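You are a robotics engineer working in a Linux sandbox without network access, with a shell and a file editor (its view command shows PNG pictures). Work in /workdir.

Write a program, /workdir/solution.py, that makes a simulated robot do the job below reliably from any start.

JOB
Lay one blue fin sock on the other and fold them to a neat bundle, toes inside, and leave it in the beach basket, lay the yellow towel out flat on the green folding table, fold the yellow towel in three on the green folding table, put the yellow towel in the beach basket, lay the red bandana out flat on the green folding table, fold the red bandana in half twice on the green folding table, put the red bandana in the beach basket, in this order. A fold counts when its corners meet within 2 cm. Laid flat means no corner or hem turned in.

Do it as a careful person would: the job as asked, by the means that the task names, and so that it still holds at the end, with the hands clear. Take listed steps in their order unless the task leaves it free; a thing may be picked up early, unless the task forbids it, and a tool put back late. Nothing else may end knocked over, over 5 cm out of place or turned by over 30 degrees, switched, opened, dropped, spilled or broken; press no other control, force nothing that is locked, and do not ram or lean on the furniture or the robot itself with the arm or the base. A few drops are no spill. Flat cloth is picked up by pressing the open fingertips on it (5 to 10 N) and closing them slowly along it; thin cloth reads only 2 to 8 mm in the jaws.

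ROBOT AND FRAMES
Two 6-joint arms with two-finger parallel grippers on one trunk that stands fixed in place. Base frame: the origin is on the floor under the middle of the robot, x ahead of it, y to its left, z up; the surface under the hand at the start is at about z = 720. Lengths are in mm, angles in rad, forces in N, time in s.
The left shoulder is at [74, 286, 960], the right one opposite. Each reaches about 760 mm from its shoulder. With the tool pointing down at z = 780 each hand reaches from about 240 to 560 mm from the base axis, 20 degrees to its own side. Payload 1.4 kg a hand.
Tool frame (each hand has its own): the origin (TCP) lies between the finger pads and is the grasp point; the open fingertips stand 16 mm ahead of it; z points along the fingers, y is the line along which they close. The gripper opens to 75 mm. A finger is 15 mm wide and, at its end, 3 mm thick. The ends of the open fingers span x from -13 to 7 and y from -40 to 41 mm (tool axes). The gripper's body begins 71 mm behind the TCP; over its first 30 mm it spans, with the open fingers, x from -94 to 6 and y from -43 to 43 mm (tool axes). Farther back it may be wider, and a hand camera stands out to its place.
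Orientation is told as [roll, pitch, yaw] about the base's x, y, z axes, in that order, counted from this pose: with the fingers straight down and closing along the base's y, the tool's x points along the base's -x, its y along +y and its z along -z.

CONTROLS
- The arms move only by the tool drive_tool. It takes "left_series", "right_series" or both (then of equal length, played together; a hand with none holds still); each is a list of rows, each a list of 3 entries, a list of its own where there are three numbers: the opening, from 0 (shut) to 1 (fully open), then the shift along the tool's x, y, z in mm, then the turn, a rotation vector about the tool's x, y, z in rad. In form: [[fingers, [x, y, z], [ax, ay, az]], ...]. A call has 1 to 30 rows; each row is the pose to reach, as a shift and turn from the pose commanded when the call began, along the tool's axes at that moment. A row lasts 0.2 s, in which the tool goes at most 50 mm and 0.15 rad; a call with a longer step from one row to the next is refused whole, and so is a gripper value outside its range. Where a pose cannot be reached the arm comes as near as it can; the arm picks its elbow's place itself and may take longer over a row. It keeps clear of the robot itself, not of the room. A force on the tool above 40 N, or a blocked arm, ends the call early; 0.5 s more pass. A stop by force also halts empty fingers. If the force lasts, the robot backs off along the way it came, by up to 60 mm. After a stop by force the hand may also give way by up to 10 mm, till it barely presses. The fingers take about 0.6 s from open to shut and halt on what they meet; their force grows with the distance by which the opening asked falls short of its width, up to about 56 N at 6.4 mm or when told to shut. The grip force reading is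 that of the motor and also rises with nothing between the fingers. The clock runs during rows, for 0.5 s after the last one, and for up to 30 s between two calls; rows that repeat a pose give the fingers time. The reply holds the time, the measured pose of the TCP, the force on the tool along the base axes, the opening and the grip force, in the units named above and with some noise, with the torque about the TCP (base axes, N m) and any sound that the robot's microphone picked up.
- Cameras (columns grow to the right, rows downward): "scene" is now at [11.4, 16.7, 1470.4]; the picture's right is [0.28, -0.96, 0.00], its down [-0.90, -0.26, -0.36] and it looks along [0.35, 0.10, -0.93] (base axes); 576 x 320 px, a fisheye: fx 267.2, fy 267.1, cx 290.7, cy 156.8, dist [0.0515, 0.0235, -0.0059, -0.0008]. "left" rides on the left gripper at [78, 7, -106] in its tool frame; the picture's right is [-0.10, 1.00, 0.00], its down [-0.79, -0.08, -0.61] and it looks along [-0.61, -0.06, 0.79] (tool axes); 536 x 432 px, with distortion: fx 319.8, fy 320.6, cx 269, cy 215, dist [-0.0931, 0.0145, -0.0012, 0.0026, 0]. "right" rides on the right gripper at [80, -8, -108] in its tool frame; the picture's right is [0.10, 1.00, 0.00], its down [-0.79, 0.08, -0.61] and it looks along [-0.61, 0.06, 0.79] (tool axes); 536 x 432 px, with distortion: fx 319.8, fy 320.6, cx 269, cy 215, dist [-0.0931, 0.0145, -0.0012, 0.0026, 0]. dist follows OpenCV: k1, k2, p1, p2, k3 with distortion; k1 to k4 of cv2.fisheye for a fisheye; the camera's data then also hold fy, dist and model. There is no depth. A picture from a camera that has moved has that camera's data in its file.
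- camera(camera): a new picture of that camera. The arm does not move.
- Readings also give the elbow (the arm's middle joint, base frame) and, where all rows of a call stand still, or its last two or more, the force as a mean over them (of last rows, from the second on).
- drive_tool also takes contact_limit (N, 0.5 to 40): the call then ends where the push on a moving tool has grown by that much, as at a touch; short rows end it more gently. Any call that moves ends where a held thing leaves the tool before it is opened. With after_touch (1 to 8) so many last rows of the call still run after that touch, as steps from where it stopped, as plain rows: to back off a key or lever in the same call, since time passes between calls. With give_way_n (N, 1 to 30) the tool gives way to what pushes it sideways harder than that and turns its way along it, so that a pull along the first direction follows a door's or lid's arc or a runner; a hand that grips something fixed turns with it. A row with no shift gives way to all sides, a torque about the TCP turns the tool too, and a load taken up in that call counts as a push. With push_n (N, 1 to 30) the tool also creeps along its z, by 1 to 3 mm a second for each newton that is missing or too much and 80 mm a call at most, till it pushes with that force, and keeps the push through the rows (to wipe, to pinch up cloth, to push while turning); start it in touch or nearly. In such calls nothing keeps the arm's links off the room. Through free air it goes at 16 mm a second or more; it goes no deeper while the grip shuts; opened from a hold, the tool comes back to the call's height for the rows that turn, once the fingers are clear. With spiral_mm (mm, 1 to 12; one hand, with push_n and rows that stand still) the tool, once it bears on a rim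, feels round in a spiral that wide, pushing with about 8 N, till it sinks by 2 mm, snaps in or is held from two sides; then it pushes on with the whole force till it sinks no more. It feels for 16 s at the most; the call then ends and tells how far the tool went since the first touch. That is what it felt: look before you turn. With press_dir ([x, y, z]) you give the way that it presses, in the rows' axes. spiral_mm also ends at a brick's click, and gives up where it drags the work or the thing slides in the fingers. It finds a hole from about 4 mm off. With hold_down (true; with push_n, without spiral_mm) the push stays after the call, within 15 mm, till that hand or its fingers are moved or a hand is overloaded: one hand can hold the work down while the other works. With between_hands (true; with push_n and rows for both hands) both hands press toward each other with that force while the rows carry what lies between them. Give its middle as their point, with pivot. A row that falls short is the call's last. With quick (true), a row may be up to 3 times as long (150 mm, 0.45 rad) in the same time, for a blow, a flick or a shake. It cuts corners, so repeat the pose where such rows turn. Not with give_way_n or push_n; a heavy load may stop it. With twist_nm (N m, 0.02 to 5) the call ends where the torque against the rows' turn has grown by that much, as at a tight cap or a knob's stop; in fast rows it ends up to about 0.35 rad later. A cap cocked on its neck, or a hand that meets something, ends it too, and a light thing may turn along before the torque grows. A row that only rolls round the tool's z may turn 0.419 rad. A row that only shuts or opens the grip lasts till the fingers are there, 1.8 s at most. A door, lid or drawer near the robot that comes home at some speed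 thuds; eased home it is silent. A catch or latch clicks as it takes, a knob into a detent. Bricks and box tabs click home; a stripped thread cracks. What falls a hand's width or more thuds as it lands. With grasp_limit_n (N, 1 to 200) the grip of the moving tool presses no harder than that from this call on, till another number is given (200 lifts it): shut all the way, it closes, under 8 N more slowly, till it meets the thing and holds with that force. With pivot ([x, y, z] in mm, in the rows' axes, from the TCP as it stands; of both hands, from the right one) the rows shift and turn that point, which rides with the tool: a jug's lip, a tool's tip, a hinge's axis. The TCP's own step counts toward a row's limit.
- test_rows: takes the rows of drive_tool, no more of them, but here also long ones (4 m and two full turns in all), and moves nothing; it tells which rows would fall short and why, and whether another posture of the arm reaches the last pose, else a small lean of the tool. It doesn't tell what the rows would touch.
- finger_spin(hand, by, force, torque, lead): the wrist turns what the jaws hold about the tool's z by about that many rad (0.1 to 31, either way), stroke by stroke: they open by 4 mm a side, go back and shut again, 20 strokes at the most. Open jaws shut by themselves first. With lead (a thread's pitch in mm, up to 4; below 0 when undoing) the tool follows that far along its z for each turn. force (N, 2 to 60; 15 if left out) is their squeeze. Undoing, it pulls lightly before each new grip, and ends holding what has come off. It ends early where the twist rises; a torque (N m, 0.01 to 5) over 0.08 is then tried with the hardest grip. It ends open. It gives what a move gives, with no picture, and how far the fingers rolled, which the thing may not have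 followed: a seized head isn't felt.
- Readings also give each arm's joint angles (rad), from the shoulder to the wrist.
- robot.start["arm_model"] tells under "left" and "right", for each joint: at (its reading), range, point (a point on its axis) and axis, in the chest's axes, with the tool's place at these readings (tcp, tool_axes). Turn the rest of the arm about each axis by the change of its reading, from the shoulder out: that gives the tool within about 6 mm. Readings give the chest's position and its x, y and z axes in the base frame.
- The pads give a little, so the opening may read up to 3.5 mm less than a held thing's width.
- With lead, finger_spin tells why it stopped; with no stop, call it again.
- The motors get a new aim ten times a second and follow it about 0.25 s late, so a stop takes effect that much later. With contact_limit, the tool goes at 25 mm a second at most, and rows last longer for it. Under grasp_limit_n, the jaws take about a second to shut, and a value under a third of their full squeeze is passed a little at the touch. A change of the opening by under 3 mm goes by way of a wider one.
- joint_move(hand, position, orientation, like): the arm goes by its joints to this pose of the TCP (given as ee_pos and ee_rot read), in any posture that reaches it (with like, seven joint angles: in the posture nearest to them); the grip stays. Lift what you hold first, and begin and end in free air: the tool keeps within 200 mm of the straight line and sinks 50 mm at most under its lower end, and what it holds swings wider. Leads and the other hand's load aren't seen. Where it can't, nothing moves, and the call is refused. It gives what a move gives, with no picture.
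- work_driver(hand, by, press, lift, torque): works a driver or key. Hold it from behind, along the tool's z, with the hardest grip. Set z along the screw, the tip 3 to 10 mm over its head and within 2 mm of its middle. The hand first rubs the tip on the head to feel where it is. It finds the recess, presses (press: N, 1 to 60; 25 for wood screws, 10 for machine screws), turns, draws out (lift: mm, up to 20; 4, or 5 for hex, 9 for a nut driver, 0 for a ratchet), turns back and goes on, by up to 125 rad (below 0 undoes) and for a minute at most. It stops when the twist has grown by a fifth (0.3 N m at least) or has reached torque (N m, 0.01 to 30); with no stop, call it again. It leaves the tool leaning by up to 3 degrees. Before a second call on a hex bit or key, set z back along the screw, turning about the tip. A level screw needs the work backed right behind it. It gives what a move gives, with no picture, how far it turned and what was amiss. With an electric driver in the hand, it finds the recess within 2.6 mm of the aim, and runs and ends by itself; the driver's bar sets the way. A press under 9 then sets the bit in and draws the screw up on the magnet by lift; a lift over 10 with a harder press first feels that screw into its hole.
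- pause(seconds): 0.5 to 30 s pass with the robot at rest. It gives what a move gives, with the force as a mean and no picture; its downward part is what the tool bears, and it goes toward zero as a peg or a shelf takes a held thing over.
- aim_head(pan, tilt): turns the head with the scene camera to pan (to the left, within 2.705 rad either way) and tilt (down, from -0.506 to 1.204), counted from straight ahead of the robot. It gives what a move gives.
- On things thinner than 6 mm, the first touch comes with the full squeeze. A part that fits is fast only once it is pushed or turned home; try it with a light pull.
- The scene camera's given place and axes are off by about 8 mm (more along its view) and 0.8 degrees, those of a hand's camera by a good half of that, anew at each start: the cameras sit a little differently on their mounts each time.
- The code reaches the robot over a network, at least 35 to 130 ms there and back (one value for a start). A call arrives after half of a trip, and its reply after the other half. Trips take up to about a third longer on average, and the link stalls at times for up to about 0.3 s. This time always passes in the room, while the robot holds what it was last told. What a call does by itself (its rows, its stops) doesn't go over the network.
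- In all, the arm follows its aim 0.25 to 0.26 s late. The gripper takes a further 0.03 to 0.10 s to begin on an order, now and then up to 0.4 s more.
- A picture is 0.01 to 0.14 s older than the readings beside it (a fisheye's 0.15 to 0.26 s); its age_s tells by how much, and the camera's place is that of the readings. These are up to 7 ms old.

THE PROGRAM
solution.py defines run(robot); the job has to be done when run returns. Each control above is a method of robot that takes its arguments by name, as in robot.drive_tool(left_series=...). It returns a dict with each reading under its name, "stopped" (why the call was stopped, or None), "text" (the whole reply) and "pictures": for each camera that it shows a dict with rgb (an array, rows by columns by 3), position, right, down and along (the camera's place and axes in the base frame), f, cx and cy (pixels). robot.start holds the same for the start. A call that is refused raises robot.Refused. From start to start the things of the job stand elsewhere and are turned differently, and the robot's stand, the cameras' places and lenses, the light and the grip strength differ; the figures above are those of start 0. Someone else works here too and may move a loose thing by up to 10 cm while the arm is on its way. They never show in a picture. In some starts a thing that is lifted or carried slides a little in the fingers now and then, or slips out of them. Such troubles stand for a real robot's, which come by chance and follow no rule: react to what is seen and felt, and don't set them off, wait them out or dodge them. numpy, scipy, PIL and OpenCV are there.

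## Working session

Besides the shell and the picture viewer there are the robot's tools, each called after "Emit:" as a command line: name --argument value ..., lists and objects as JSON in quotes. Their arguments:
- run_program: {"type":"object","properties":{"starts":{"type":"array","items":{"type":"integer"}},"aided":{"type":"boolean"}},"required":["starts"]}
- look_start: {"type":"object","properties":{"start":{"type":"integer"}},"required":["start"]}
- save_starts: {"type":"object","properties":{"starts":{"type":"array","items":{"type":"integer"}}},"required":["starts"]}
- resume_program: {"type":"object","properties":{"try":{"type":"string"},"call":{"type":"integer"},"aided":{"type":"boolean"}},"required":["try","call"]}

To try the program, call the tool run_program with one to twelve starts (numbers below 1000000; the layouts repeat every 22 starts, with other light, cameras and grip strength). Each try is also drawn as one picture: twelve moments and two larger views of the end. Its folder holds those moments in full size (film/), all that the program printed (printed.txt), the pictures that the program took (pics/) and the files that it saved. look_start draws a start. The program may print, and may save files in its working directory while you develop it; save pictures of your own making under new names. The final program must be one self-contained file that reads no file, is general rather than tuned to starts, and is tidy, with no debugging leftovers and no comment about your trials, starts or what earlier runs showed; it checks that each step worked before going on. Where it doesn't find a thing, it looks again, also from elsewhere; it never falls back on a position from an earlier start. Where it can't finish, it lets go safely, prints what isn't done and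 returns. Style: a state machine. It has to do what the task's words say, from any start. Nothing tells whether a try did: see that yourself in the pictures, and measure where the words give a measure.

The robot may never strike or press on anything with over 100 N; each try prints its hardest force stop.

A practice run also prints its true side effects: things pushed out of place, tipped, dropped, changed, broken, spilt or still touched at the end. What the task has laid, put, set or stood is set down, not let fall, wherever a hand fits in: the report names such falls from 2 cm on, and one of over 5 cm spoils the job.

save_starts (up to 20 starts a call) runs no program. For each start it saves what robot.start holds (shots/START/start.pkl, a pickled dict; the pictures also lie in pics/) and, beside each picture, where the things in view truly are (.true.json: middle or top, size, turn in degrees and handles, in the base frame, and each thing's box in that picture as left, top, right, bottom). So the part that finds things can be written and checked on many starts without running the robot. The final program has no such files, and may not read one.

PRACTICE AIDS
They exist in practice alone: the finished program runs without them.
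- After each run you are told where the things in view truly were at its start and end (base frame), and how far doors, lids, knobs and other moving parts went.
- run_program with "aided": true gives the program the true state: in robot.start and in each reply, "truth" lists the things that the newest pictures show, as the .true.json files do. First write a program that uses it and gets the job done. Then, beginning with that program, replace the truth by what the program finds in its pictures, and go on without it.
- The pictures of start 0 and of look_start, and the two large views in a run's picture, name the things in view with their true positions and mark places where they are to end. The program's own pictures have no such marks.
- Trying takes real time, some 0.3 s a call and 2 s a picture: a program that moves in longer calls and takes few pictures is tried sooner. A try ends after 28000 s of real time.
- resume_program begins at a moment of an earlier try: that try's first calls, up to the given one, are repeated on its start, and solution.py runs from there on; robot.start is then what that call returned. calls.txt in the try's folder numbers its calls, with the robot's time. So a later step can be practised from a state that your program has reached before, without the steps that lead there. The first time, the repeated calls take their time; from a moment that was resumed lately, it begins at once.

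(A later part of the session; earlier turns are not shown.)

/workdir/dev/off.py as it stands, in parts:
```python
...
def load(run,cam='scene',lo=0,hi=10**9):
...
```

```bash
cd /workdir && grep -h "FLAT" runs/057_start*/log.txt runs/056_start*/log.txt | wc -l; for s in runs/057_start*; do grep "FLAT" $s/log.txt | W=200 dev/lg | sed -E "s/^/${s##*start} /; s/ [0-9]+s\]/]/; s/FLAT //" | awk '{ if (match($0,/open [0-9.]+/)) { o=substr($0,RSTART+5,4); if (o>=0.94) print } }'; done
```

```text
76
0 [185] [-2 -2 -8 -3] [-4 1 12 3] 0.98 [0.9 0.1 0.7 1.0] T open 1.00 top 19 sides [496 288 451 290] z [6 9 3 3] in [8 5 44 10]
0 [193] [-17 0 -7 3] [-3 1 2 5] 4.68 [0.9 0.9 0.9 0.8] T open 0.98 top 11 sides [476 293 492 295] z [6 9 3 3] in [1 5 2 4]
0 [255] [-4 -5 -6 -2] [0 -0 -3 2] 5.04 [0.9 0.9 0.9 0.9] T open 0.98 top 12 sides [496 293 482 292] z [7 12 3 3] in [7 10 11 9]
0 [420] [-1 2 -2 -4] [9 6 2 -0] 0.16 [0.8 0.7 0.7 0.5] T open 0.99 top 12 sides [415 401 391 415] z [1 12 2 1] in [16 9 8 11]
1 [193] [-3 -3 11 1] [1 -0 3 -9] 7.23 [0.8 0.0 0.9 0.8] T open 1.00 top 14 sides [485 293 496 291] z [7 3 3 14] in [4 14 11 10]
10 [193] [-14 0 -9 -3] [2 2 2 -1] 2.63 [0.8 0.9 0.9 0.9] T open 0.99 top 15 sides [484 297 487 288] z [3 4 4 3] in [4 3 5 2]
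10 [201] [-13 -1 -22 -6] [1 1 1 -0] 9.38 [0.9 0.9 1.0 0.9] T open 0.97 top 12 sides [484 297 470 290] z [3 4 5 3] in [3 5 11 4]
10 [239] [-3 -3 -5 -2] [1 2 -0 -1] 3.21 [0.9 0.9 1.0 0.7] T open 0.99 top 9 sides [484 294 496 297] z [3 4 4 3] in [3 5 8 3]
10 [274] [-26 -2 -9 -2] [6 -1 2 1] 1.11 [0.9 0.9 0.9 0.8] T open 0.98 top 22 sides [490 288 463 295] z [3 8 4 3] in [9 2 4 6]
10 [282] [-31 2 -13 -5] [4 1 1 3] 4.43 [0.9 0.9 0.5 0.9] T open 0.96 top 21 sides [483 290 458 296] z [3 8 4 3] in [11 4 6 7]
10 [307] [-9 -5 -3 -5] [0 -2 2 1] 4.70 [0.8 1.0 0.9 0.8] T open 0.98 top 10 sides [496 294 480 292] z [3 10 9 3] in [7 5 3 4]
10 [341] [-32 -2 -23 2] [-0 1 2 2] 2.77 [1.0 0.9 0.9 1.0] T open 0.96 top 20 sides [476 288 461 294] z [4 4 7 3] in [1 3 2 9]
10 [349] [19 3 4 -5] [41 3 1 -14] 48.90 [0.9 0.0 0.8 0.9] T open 0.96 top 20 sides [484 294 453 294] z [5 5 7 3] in [61 5 5 12]
10 [374] [-7 -3 -4 -7] [-0 -1 1 2] 2.77 [0.8 0.9 0.9 0.9] T open 0.98 top 9 sides [495 291 483 291] z [4 4 8 3] in [6 4 3 4]
10 [409] [-3 -3 -3 -2] [3 2 3 1] 0.54 [1.0 0.9 0.9 0.9] T open 1.00 top 11 sides [493 286 490 294] z [3 11 7 3] in [4 3 4 4]
11 [391] [0 1 4 -3] [13 -0 25 -0] 0.64 [0.6 0.8 0.5] T open 1.00 top 17 sides [404 384 385 383] z [3 1 10 16] in [31 0 51 3]
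11 [420] [-11 -2 2 -4] [5 9 2 23] 2.92 [0.5 0.6 0.8] T open 0.98 top 19 sides [407 384 376 376] z [2 1 7 19] in [10 20 3 51]
11 [430] [-11 -2 4 -4] [5 9 2 24] 3.08 [0.5 0.6 0.8] T open 0.98 top 19 sides [407 384 377 377] z [2 1 6 19] in [9 20 3 51]
14 [167] [-7 0 -11 -11] [2 2 4 46] 12.62 [0.8 0.7 0.9] T open 0.95 top 29 sides [350 389 412 409] z [25 1 1 1] in [3 3 7 55]
14 [190] [-16 2 -4 -16] [7 6 3 7] 1.04 [0.8 0.8 0.6 0.7] T open 0.97 top 29 sides [411 409 373 387] z [1 11 23 16] in [18 11 3 11]
14 [257] [-3 4 -1 -4] [14 0 6 2] 0.92 [0.7 0.7 0.8] T open 1.00 top 12 sides [398 405 406 401] z [1 1 10 10] in [17 6 9 5]
14 [306] [-3 -0 -12 -9] [13 -4 6 -6] 0.00 [0.6 0.6 0.2] T open 0.98 top 16 sides [399 396 409 404] z [5 1 12 7] in [16 2 11 5]
2 [239] [0 -5 -8 -9] [5 12 -3 29] 10.99 [0.5 0.6 0.0 0.8] T open 0.95 top 17 sides [355 398 394 381] z [10 11 13 1] in [7 24 6 52]
2 [321] [-5 1 1 -6] [14 3 0 1] 0.00 [0.8 0.7 0.9] T open 0.99 top 12 sides [409 403 392 413] z [1 6 1 11] in [15 7 7 4]
2 [351] [3 4 -9 -3] [4 12 -0 3] 0.92 [0.8 1.0 0.8] T open 0.99 top 14 sides [393 405 403 415] z [1 12 5 1] in [7 19 1 15]
2 [432] [4 2 -4 1] [5 19 -2 6] 6.06 [0.2 0.8 0.1 0.0 0.7 0.8] T open 0.99 top 14 sides [399 389 382 412] z [3 1 6 1] in [8 48 2 11]
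2 [442] [3 2 -4 6] [4 19 -1 8] 7.26 [0.2 0.8 0.0 0.9 0.8] T open 0.99 top 15 sides [402 389 382 411] z [3 1 6 1] in [7 48 2 13]
20 [198] [-3 -2 -4 -4] [9 1 3 -1] 0.50 [0.5 0.6 0.8 0.7] T open 0.99 top 12 sides [399 413 411 402] z [9 4 10 1] in [14 7 4 4]
3 [216] [79 30 53 16] [55 33 -1 -6] 82.75 [0.0 0.9 0.9 0.7 0.0 0.0 0.0] T open 0.96 top 14 sides [466 281 495 297] z [7 3 3 3] in [95 49 3 88]
3 [246] [-7 -7 -3 1] [1 -4 0 2] 4.45 [0.9 0.9 0.9 0.5] T open 1.00 top 13 sides [496 295 481 292] z [3 13 6 3] in [2 12 4 6]
3 [416] [-4 1 -6 -12] [10 1 -1 -0] 10.91 [0.8 0.7 0.9 0.6] T open 0.98 top 17 sides [407 388 404 411] z [1 13 1 12] in [20 6 2 3]
4 [195] [-16 2 -25 -5] [1 1 1 -7] 21.36 [0.9 0.9 0.9 0.7] T open 0.95 top 22 sides [461 296 484 299] z [3 3 7 4] in [2 5 14 4]
4 [219] [-2 -0 1 -3] [1 -1 3 -1] 3.43 [0.9 0.9 0.9 0.9] T open 1.00 top 9 sides [485 293 498 291] z [9 3 7 3] in [9 1 2 3]
6 [349] [-2 -0 1 -3] [12 3 10 2] 0.06 [0.9 0.6 0.8 0.5] T open 0.99 top 12 sides [391 398 406 388] z [7 7 12 1] in [28 6 16 7]
6 [379] [-4 1 -3 -6] [-1 15 4 4] 0.00 [0.6 0.8] T open 0.99 top 14 sides [390 413 393 392] z [1 3 1 12] in [5 32 7 14]
6 [388] [-4 0 -3 -6] [-1 15 4 4] 0.00 [0.2 0.7 0.9] T open 0.99 top 14 sides [390 413 393 392] z [1 3 1 12] in [5 31 7 14]
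6 [449] [-6 1 -4 -10] [0 13 4 8] 0.22 [0.8 0.6 0.4] T open 0.98 top 17 sides [402 407 384 389] z [1 11 4 17] in [7 27 6 17]
7 [161] [-3 -1 1 -10] [-0 -3 1 1] 0.60 [0.9 0.9 0.8 0.5] T open 0.99 top 11 sides [482 293 496 292] z [4 9 6 6] in [12 6 7 5]
```

```bash
cd /workdir && for s in 20 14 0 3; do echo == $s; grep -E "QUAD|arrived|PINCH|behind|fold |STOPPED|SETBACK" runs/057_start$s/full.txt | awk '/bandana/{f=1} {print}' | tail -14 | W=250 dev/lg | sed -E 's/ [0-9]+s\]/]/'; done | head -50; ls runs/057_start20/pics | tail -32 | tr '\n' ' '
```

```text
== 20
[207] PINCH bandana 0.00 0.04 [[261 188] -0.35 0.5 2.2 2.1 #0:3 [246 -206] 0.17 0.5 1.5 1.5 #3:6]
[208] arrived [1.8 [-0 -1 5] [-0.84 0.63 0.09] 1.5 [-6 0 -5] [0.73 0.5  -0 ]]
[218] QUAD 0 [573 -29] -0.02 [213 416 204 416] [3 11 5 2] 3.13 T [[-13 410 16] [-12 415 4] [-10 5 1] [-21 21 14]] top 17
[218] STATE fold the bandana once DONE
[220] QUAD 1 [573 -29] 1.55 [416 204 416 214] [12 5 1 3] 3.52 T [[-6 13 16] [-1 12 4] [-411 10 1] [-396 21 14]] top 17
[229] QUAD 1 [439 -2] -3.12 [418 203 417 208] [9 7 2 4] 0.00 T [[-2 6 15] [1 6 4] [-411 1 1] [-394 12 14]] top 16
[229] fold 1 0.38
[236] PINCH bandana 0.00 0.11 [[634 96] -0.0 0.6 1.6 1.6 #3:13 [636 -85] 0.17 0.6 2.1 2.1 #3:134]
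[237] behind left 257 0
[238] behind right 257 0
[239] arrived [1.6 [1 -1 -1] [-2.33 0.6  0 ] 1.8 [3 5 1] [2.38 0.6  -0 ]]
[250] QUAD 1 [327 -13] 3.10 [212 206 213 207] [-2 7 2 -0] 0.00 T [[-2 4 12] [2 6 4] [-123 105 10] [-17 14 6]] top 37
[250] STATE fold the bandana again DONE
[258] PINCH bandana 0.00 0.04 [[414 -106] 0.0 0.0 7.5 4.4 #2:84]
== 14
[116] PINCH bandana 0.00 0.04 [[495 192] 0.0 0.0 1.8 1.8 #1:2]
[133] PINCH bandana 0.00 0.04 [[331 14] 0.0 0.0 1.8 1.8 #2:37 [505 -217] 0.0 0.0 2.0 2.0 #3:4]
[174] PINCH bandana 0.00 0.04 [[537 282] 0.0 0.0 1.8 1.8 #1:3 [629 -111] 0.26 0.6 2.2 2.2 #2:7]
[197] PINCH bandana 0.00 0.04 [[641 164] -0.26 0.5 2.0 2.0 #0:12 [587 -239] 0.0 0.3 2.4 2.4 #3:13]
[219] PINCH bandana 0.00 0.04 [[594 205] -0.26 0.3 1.7 1.7 #1:3 [611 -195] 0.26 0.4 1.7 1.7 #2:16]
[241] PINCH bandana 0.00 0.04 [[610 203] -0.0 0.4 1.7 1.7 #0:6 [620 -194] 0.26 0.5 2.3 2.3 #3:10]
[264] PINCH bandana 0.00 0.04 [[659 149] -0.26 0.6 1.9 1.9 #1:8 [620 -237] 0.26 0.4 1.9 1.9 #2:19]
[291] PINCH bandana 0.00 0.04 [[568 219] 0.0 0.2 1.6 1.6 #0:22 [589 -172] 0.0 0.3 2.9 2.9 #3:8]
[313] PINCH bandana 0.00 0.04 [[641 163] -0.26 0.5 3.5 3.0 #1:12 [633 -218] 0.26 0.5 2.1 2.1 #2:17]
[352] PINCH bandana 0.00 0.04 [[547 249] 0.0 0.1 1.9 1.9 #0:13 [600 -147] 0.0 0.4 2.3 1.7 #3:23]
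[375] PINCH bandana 0.00 0.04 [[618 129] 0.0 0.5 2.4 2.4 #1:17 [563 -247] 0.0 0.1 1.8 1.8 #2:14]
[406] PINCH bandana 0.00 0.04 [[563 244] 0.0 0.2 1.8 1.8 #0:5 [598 -147] 0.26 0.4 2.4 2.4 #3:8]
[429] PINCH bandana 0.00 0.04 [[624 185] -0.26 0.4 2.2 2.3 #1:16 [609 -203] 0.0 0.4 2.2 2.2 #2:19]
[468] PINCH bandana 0.00 0.04 [[544 237] 0.0 0.1 1.8 1.8 #0:15 [589 -110] 0.52 0.5 2.1 2.1 #3:31]
== 0
[371] PINCH bandana 0.00 0.04 [[396 86] 0.0 0.0 1.7 1.7 #2:109 [335 -285] 0.0 0.0 2.1 2.1 #1:14]
[404] PINCH bandana 0.00 0.04 [[653 174] -0.26 0.6 1.7 1.7 #2:10 [606 -228] 0.0 0.4 2.4 2.4 #1:8]
[422] QUAD 0 [446 -44] -0.11 [414 418 414 411] [9 5 3 -0] 0.20 T [[-8 4 1] [-409 15 12] [-422 406 2] [-7 419 1]] top 12
[430] QUAD 0 [485 -5] 0.05 [416 414 409 404] [10 5 2 -0] 0.25 T [[-10 4 1] [-410 18 12] [-425 404 1] [-13 418 1]] top 12
[430] fold 0 0.38
[437] PINCH bandana 0.00 0.04 [[259 173] -0.17 0.5 2.1 2.1 #2:9 [284 -205] 0.35 0.5 1.7 1.7 #1:5]
[438] arrived [2.1 [2 -1 5] [-0.73 0.57 0.04] 1.6 [-1 1 1] [0.84 0.69 -0.14]]
[448] QUAD 0 [589 -2] 0.08 [199 417 198 418] [1 4 4 -3] 5.94 T [[-14 14 1] [-12 13 9] [2 407 5] [-15 422 1]] top 18
[448] STATE fold the bandana once DONE
[450] QUAD 1 [589 -2] -1.49 [418 199 417 198] [-3 1 5 4] 5.98 T [[-13 185 1] [-13 187 9] [-406 200 5] [-422 183 1]] top 18
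[454] SETBACK a move fell short: out of reach
[454] STATE fold the bandana again setback
[459] QUAD 1 [447 4] -1.59 [199 421 203 415] [3 9 8 -7] 6.39 T [[-4 4 1] [-2 5 9] [1 400 1] [-17 418 1]] top 18
[459] STATE fold the bandana again UNDONE
== 3
[275] STATE fold the towel once DONE
[277] QUAD 1 [578 -24] 3.05 [324 285 324 273] [50 7 1 -1] 57.13 T [[-154 8 10] [-152 261 9] [-313 272 6] [-328 66 3]] top 35
[286] QUAD 1 [445 -4] 3.08 [334 292 334 275] [2 4 -0 -1] 6.20 T [[-145 -6 11] [-157 270 9] [-331 295 6] [-334 13 3]] top 23
[286] fold 1 0.53
256_scene.json 256_scene.png 258_left.json 258_left.png 259_right.json 259_right.png 264_left.json 264_left.png 265_right.json 265_right.png 267_left.json 267_left.png 268_right.json 268_right.png 273_left.json 273_left.png 274_right.json 274_right.png 278_scene.json 278_scene.png 280_scene.json 280_scene.png 282_right.json 282_right.png 290_scene.json 290_scene.png 291_right.json 291_right.png 298_scene.json 298_scene.png 299_right.json 299_right.png 
```

```bash
cd /workdir && ls runs/057_start20/pics | grep png | sed -n '/^22[0-9]/,$p' | tr '\n' ' '; python3 -c "
import cv2,glob,numpy as np
R='runs/057_start20/pics/'
fs=[f for f in sorted(glob.glob(R+'*.png')) if 229<=int(f.split('/')[-1][:3])<=258 and ('left' in f or 'scene' in f)][:8]
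print(fs)
o=[cv2.resize(cv2.imread(f),(400,322)) if 'scene' not in f else cv2.resize(cv2.imread(f)[60:260,170:420],(400,322)) for f in fs]
while len(o)%4:o.append(o[0]*0)
cv2.imwrite('tmp/a.png',np.vstack([np.hstack(o[i:i+4]) for i in range(0,len(o),4)]))"
```

```text
223_scene.png 225_scene.png 227_left.png 228_right.png 234_left.png 235_right.png 240_left.png 241_right.png 244_scene.png 246_scene.png 256_scene.png 258_left.png 259_right.png 264_left.png 265_right.png 267_left.png 268_right.png 273_left.png 274_right.png 278_scene.png 280_scene.png 282_right.png 290_scene.png 291_right.png 298_scene.png 299_right.png ['runs/057_start20/pics/234_left.png', 'runs/057_start20/pics/240_left.png', 'runs/057_start20/pics/244_scene.png', 'runs/057_start20/pics/246_scene.png', 'runs/057_start20/pics/256_scene.png', 'runs/057_start20/pics/258_left.png']
```

View /workdir/tmp/a.png

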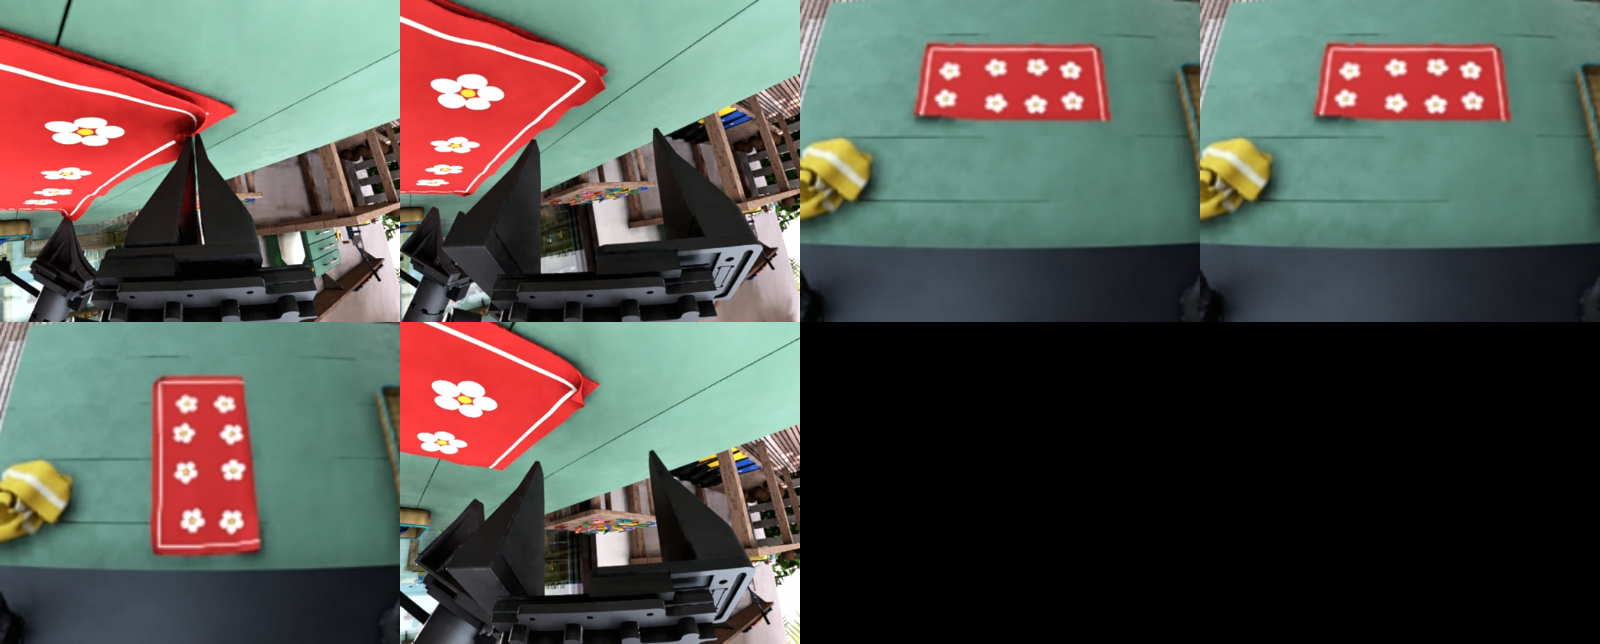

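```bash
cd /workdir && python3 -c "
import cv2,glob,numpy as np
R='runs/057_start20/pics/'
fs=[R+f+'.png' for f in ('264_left','267_left','273_left','278_scene')]
o=[cv2.resize(cv2.imread(f),(380,306)) if 'scene' not in f else cv2.resize(cv2.imread(f)[120:240,220:370],(380,306),interpolation=cv2.INTER_CUBIC) for f in fs]
cv2.imwrite('tmp/a.png',np.hstack(o))"
```

```text
(no output)
```

View /workdir/tmp/a.png

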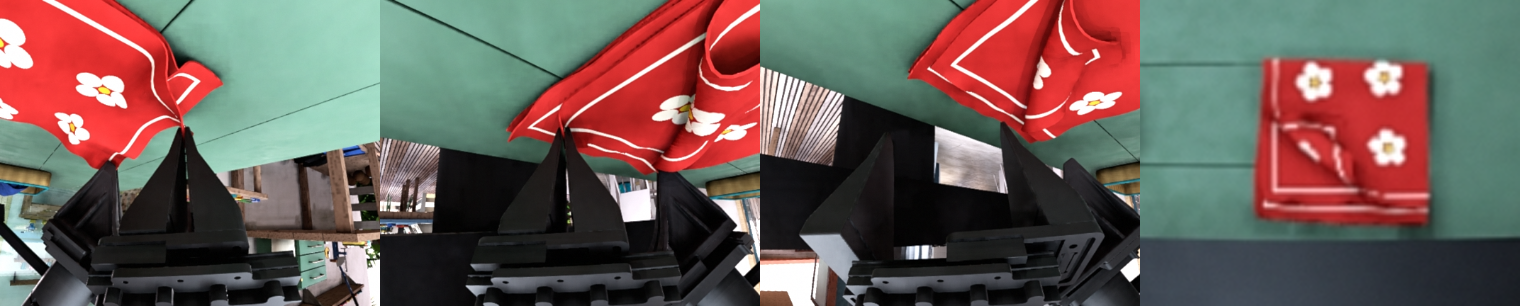

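```bash
cd /workdir && python3 - <<'E'
import glob,re,pickle,cv2,numpy as np
o=[]
for f in sorted(glob.glob('runs/*/log.txt')):
    for l in open(f):
        m=re.match(r'\[(\d+) \d+s\]\s+behind (\w+) (\d+) (\d+)',l)
        if m:
            try: d=pickle.load(open(f[:-7]+'meta/%04d.pkl'%int(m[1]),'rb'))
            except Exception as e: continue
            im=cv2.resize(d['picture']['rgb'][0:300,70:470,::-1],(240,180),interpolation=cv2.INTER_AREA)
            cv2.putText(im,f[5:-8]+' '+' '.join(m.groups()),(2,12),0,0.4,(255,255,255),1); o.append(im)
print(len(o))
while len(o)%6:o.append(o[0]*0)
cv2.imwrite('tmp/a.png',np.vstack([np.hstack(o[i:i+6]) for i in range(0,len(o),6)]))
E
```

```text
16
```

View /workdir/tmp/a.png

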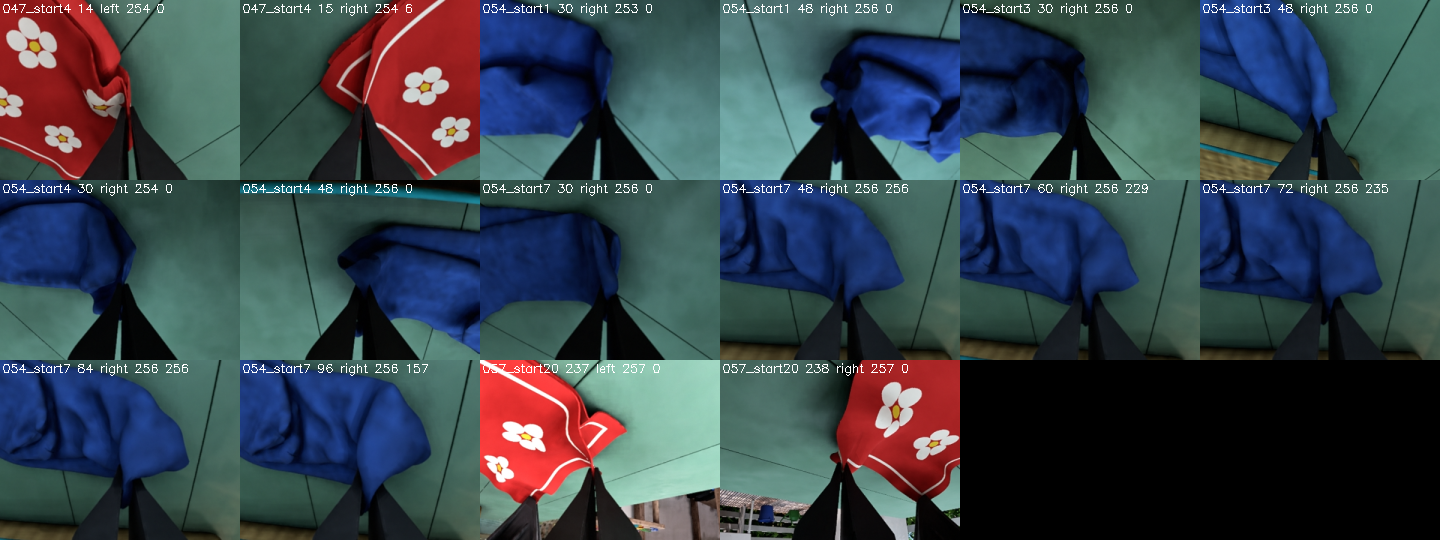

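```bash
cd /workdir && sed -n '/^def coloured/,$p' src/b_vision.py
```

```text
def coloured(image, name):
    """Which pixels have this colour, in an image scaled so that the table shows as TABLE_COLOUR."""
    r, g, b = image[..., 0], image[..., 1], image[..., 2]
    if name == "green":
        return (g > 1.14 * r) & (g < 2.3 * r + 0.05) & (b < 1.03 * g) & (b > 0.62 * g) & (g > 0.22)
    if name == "blue":
        return (b > 1.3 * g + 0.03) & (b > 1.8 * r + 0.05)
    if name == "yellow":
        return (r > 0.92 * g) & (r < 1.55 * g) & (b < 0.66 * g - 0.03) & (g > 0.25)
    if name == "red":
        return (r > 1.55 * g + 0.04) & (r > 1.6 * b + 0.04) & (b > 0.62 * g - 0.04)
    if name == "white":
        return (r > 0.9 * g) & (r > 0.9 * b) & (r > 0.85)
    if name == "tan":
        return (r > 1.0 * g) & (r < 1.8 * g) & (b < 0.75 * g) & (g > 0.1)
    if name == "weave":
        return (r > 0.92 * g) & (r < 1.6 * g) & (b < 0.75 * g) & ((b > 0.45 * g) | (g - b < 0.42))
    return (image.max(-1) < 0.55) & (image.max(-1) - image.min(-1) < 0.09)


class View:
    """One picture with the model of the camera that took it."""

    def __init__(self, picture):
        self.rgb = np.ascontiguousarray(picture["rgb"], dtype=np.uint8)
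        self.origin = np.array(picture["position"], float)
        self.axes = np.array([picture[k] for k in ("right", "down", "along")], float).T
        self.focal = np.array([picture["f"], picture.get("fy", picture["f"])], float)
        self.centre = np.array([picture["cx"], picture["cy"]], float)
        self.fisheye = picture.get("model") == "fisheye"
        self.lens = np.array(picture.get("dist", np.zeros(5)), float)
        self.image = None
        self.hidden = np.zeros(self.rgb.shape[:2], bool)

    def balance(self, fallback):
        """Scales the colours by those of the table, and returns the table's colour."""
        rows, cols = np.mgrid[2:self.rgb.shape[0]:6, 2:self.rgb.shape[1]:6].reshape(2, -1)
        x, y = self.on_plane(np.column_stack([cols, rows]), TABLE_Z).T
        samples = self.rgb[rows, cols].astype(np.float32)
        r, g, b = samples.T
        table = ((g > 1.17 * r) & (g < 2.1 * r) & (b < 1.12 * g) & (b > 0.65 * g) & (g > 40)
                 & (x > 150) & (x < 850) & (abs(y) < 700))
        colour = np.median(samples[table], axis=0) if table.sum() > 120 else fallback
        self.image = self.rgb.astype(np.float32) * (TABLE_COLOUR / colour).astype(np.float32)
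        return colour

    def remounted(self, mount):
        """This view with the camera shifted (mm) and turned (mrad) along its own axes."""
        view = copy.copy(self)
        view.origin = self.origin + self.axes @ mount[:3]
        view.axes = self.axes @ spin(mount[3:] / 1000)
        return view

    def pixels(self, points):
        """Where points of the base frame show; far outside the picture if they do not."""
        local = (np.asarray(points, float) - self.origin) @ self.axes
        x, y, z = local[..., 0], local[..., 1], local[..., 2]
        k = self.lens
        if self.fisheye:
            r = np.maximum(np.hypot(x, y), 1e-9)
            t = np.arctan2(r, z)
            t2 = t * t
            scale = t * (1 + t2 * (k[0] + t2 * (k[1] + t2 * (k[2] + t2 * k[3])))) / r
            u, v, seen = x * scale, y * scale, t < 1.45
        else:
            depth = np.maximum(z, 1e-3)
            x, y = x / depth, y / depth
            r2 = np.minimum(x * x + y * y, 4.0)
            scale = 1 + r2 * (k[0] + r2 * (k[1] + r2 * k[4]))
            u = x * scale + 2 * k[2] * x * y + k[3] * (r2 + 2 * x * x)
            v = y * scale + k[2] * (r2 + 2 * y * y) + 2 * k[3] * x * y
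            seen = r2 < 2.2
        return np.where(seen[..., None], np.stack([u, v], -1) * self.focal + self.centre, -1e4)

    def rays(self, pixels):
        pixels = np.asarray(pixels, float).reshape(-1, 1, 2)
        matrix = np.array([[self.focal[0], 0, self.centre[0]], [0, self.focal[1], self.centre[1]], [0, 0, 1]])
        undistort = cv2.fisheye.undistortPoints if self.fisheye else cv2.undistortPoints
        flat = undistort(pixels, matrix, self.lens).reshape(-1, 2)
        return np.column_stack([flat, np.ones(len(flat))]) @ self.axes.T

    def on_plane(self, pixels, z):
        rays = self.rays(pixels)
        return self.origin[:2] + rays[:, :2] * ((z - self.origin[2]) / np.minimum(rays[:, 2:], -1e-3))


class Chart:
    """A view redrawn as seen from straight above: columns run along x, rows along y."""

    def __init__(self, view, low, high, step, height=3.0):
        self.low, self.step = np.array(low, float), step
        xs, ys = (np.arange(low[i], high[i], step) for i in range(2))
        self.grid = np.stack(np.meshgrid(xs, ys), -1)
        level = np.full(self.grid.shape[:2] + (1,), TABLE_Z + height)
        where = view.pixels(np.concatenate([self.grid, level], -1)).astype(np.float32)
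        self.image = cv2.remap(view.image, where, None, cv2.INTER_LINEAR)
        self.seen = cv2.remap((~view.hidden).astype(np.float32), where, None, cv2.INTER_LINEAR) > 0.99

    def complete_with(self, other):
        fresh = other.seen & ~self.seen
        self.image[fresh] = other.image[fresh]
        self.seen |= fresh

    def mask(self, colour):
        return coloured(self.image, colour) & self.seen

    def cells(self, xy):
        return (np.asarray(xy, float) - self.low) / self.step

    def at(self, layer, xy):
        """The values of a layer of this chart at points of the table."""
        cells = np.round(self.cells(xy)).astype(int)
        return layer[np.clip(cells[..., 1], 0, layer.shape[0] - 1), np.clip(cells[..., 0], 0, layer.shape[1] - 1)]

    def polygon(self, corners):
        layer = np.zeros(self.seen.shape, np.uint8)
        cv2.fillPoly(layer, [np.round(self.cells(corners)).astype(np.int32)], 1)
        return layer > 0

    def depth(self, mask):
        """How many mm each cell lies inside the mask."""
        return cv2.distanceTransform(mask.astype(np.uint8), cv2.DIST_L2, 5) * self.step

    def patches(self, colour, least, within=None):
        """The pieces of cloth of this colour, with their white pattern, from an area of least mm2 on."""
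        allowed = self.seen if within is None else within
        mask = self.mask(colour) & allowed
        if colour != "blue":
            core = grown(shrunk(mask, 2 / self.step), 2 / self.step)
            mask = core | (self.mask("white") & allowed & grown(core, 26 / self.step))
            bridged = shrunk(grown(mask, 9 / self.step), 9 / self.step)
            mask |= bridged & ~self.mask("green") & self.seen
        mask = grown(shrunk(mask, 2 / self.step), 2 / self.step)
        found = [ndimage.binary_fill_holes(part) for part in pieces(mask, least / self.step**2)]
        return [Patch(self, part) for part in found if (part & self.mask(colour)).sum() > 0.3 * part.sum()]


class Patch:
    """The outline of a thing on a chart: points counter-clockwise, 2 mm apart."""

    SPACING = 2.0

    def __init__(self, chart, mask):
        self.chart, self.mask = chart, mask
        self.area = mask.sum() * chart.step**2
        self.centre = chart.grid[mask].mean(0)
        contour = max(cv2.findContours(mask.astype(np.uint8), cv2.RETR_EXTERNAL, cv2.CHAIN_APPROX_NONE)[0], key=len)
        ring = contour[:, 0].astype(float)[::1 if cv2.contourArea(contour, True) > 0 else -1]
        ring = ndimage.gaussian_filter1d(chart.low + chart.step * ring, 1.0, axis=0, mode="wrap")
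        ring = np.vstack([ring, ring[:1]])
        run = np.r_[0, np.cumsum(dist(ring[1:], ring[:-1]))]
        marks = np.linspace(0, run[-1], max(8, int(run[-1] / self.SPACING)), endpoint=False)
        ring = np.column_stack([np.interp(marks, run, ring[:, i]) for i in range(2)])
        self.normals = -perp(unit(np.roll(ring, -2, 0) - np.roll(ring, 2, 0)))
        self.outline = ring + 0.5 * chart.step * self.normals
        self.real = chart.at(shrunk(chart.seen, 3 / chart.step + 1), self.outline)
        inner = (self.outline > chart.low + 4) & (self.outline < chart.grid[-1, -1] - 4)
        self.real &= inner.all(1)

    def cells(self):
        return self.chart.grid[self.mask]

    def farthest(self, way):
        return self.outline[np.argmax(self.outline @ way)]

    def corners(self, leg=34.0, widest=2.3):
        """The places where the outline comes to a point."""
        ring, count = self.outline, len(self.outline)
        k = int(leg / self.SPACING)
        before, after = unit(ring - np.roll(ring, k, 0)), unit(np.roll(ring, -k, 0) - ring)
        turn = np.arctan2((perp(before) * after).sum(1), (before * after).sum(1))
        peaks = (turn == ndimage.maximum_filter1d(turn, k, mode="wrap")) & (turn > math.pi - widest)
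        peaks &= ndimage.minimum_filter1d(self.real, k, mode="wrap")
        return [Corner(*(ring[(i + way * np.arange(count // 2)) % count] for way in (1, -1)), k)
                for i in np.nonzero(peaks)[0] if count > 4 * k]


class Corner:
    """A point of an outline, with the two straight edges that leave it."""

    def __init__(self, onward, backward, k):
        self.edges, self.lengths, anchors, self.crook = [], [], [], 0.0
        for side in (onward, backward):
            leg = side[3:k + 1]
            way = np.linalg.eigh(np.cov(leg.T))[1][:, 1]
            way = way * np.sign(way @ (leg[-1] - leg[0]))
            off = abs((side - leg.mean(0)) @ perp(way))
            strays = np.nonzero(off[k:] > 3 + 0.16 * np.arange(len(off) - k))[0]
            self.edges.append(way)
            self.lengths.append(Patch.SPACING * (k + strays[0] if len(strays) else len(side)))
            self.crook = max(self.crook, off[3:k + 1].max())
            anchors.append(leg.mean(0))
        self.angle = math.acos(np.clip(self.edges[0] @ self.edges[1], -1, 1))
        self.inward = unit(self.edges[0] + self.edges[1])
        normals = perp(self.edges)
        meet = np.linalg.lstsq(normals, (normals * anchors).sum(1), rcond=None)[0]
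        self.blunt = float(dist(meet, onward[0]))
        self.point = meet if self.blunt < 7 else onward[0]

    def squareness(self):
        """How much this looks like one of the cloth's own corners lying free, from 0 to 1."""
        flaws = (self.angle - math.pi / 2) / 0.3, self.crook / 2.5, self.blunt / 9
        return math.exp(-0.5 * sum(flaw**2 for flaw in flaws))


class Rect:
    """A rectangle on the table: its middle, the heading of its first side, and its two sizes."""

    def __init__(self, centre, angle, size):
        self.centre, self.angle, self.size = np.array(centre, float), angle, np.array(size, float)
        self.axes = np.array([direction(angle), perp(direction(angle))])

    @classmethod
    def around(cls, points):
        """The smallest rectangle round the points, its first side the one nearer to the x axis."""
        centre, size, degrees = cv2.minAreaRect(np.asarray(points, np.float32))
        quarter = round(degrees / 90)
        return cls(centre, math.radians(degrees - 90 * quarter), size[::-1] if quarter % 2 else size)

    def corners(self, margin=0.0):
        signs = np.array([[-1, -1], [1, -1], [1, 1], [-1, 1]])
        return self.centre + (signs * (self.size / 2 + margin)) @ self.axes

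    def inside(self, xy):
        """How far points lie inside; negative outside."""
        return (self.size / 2 - abs((np.asarray(xy, float) - self.centre) @ self.axes.T)).min(-1)
```

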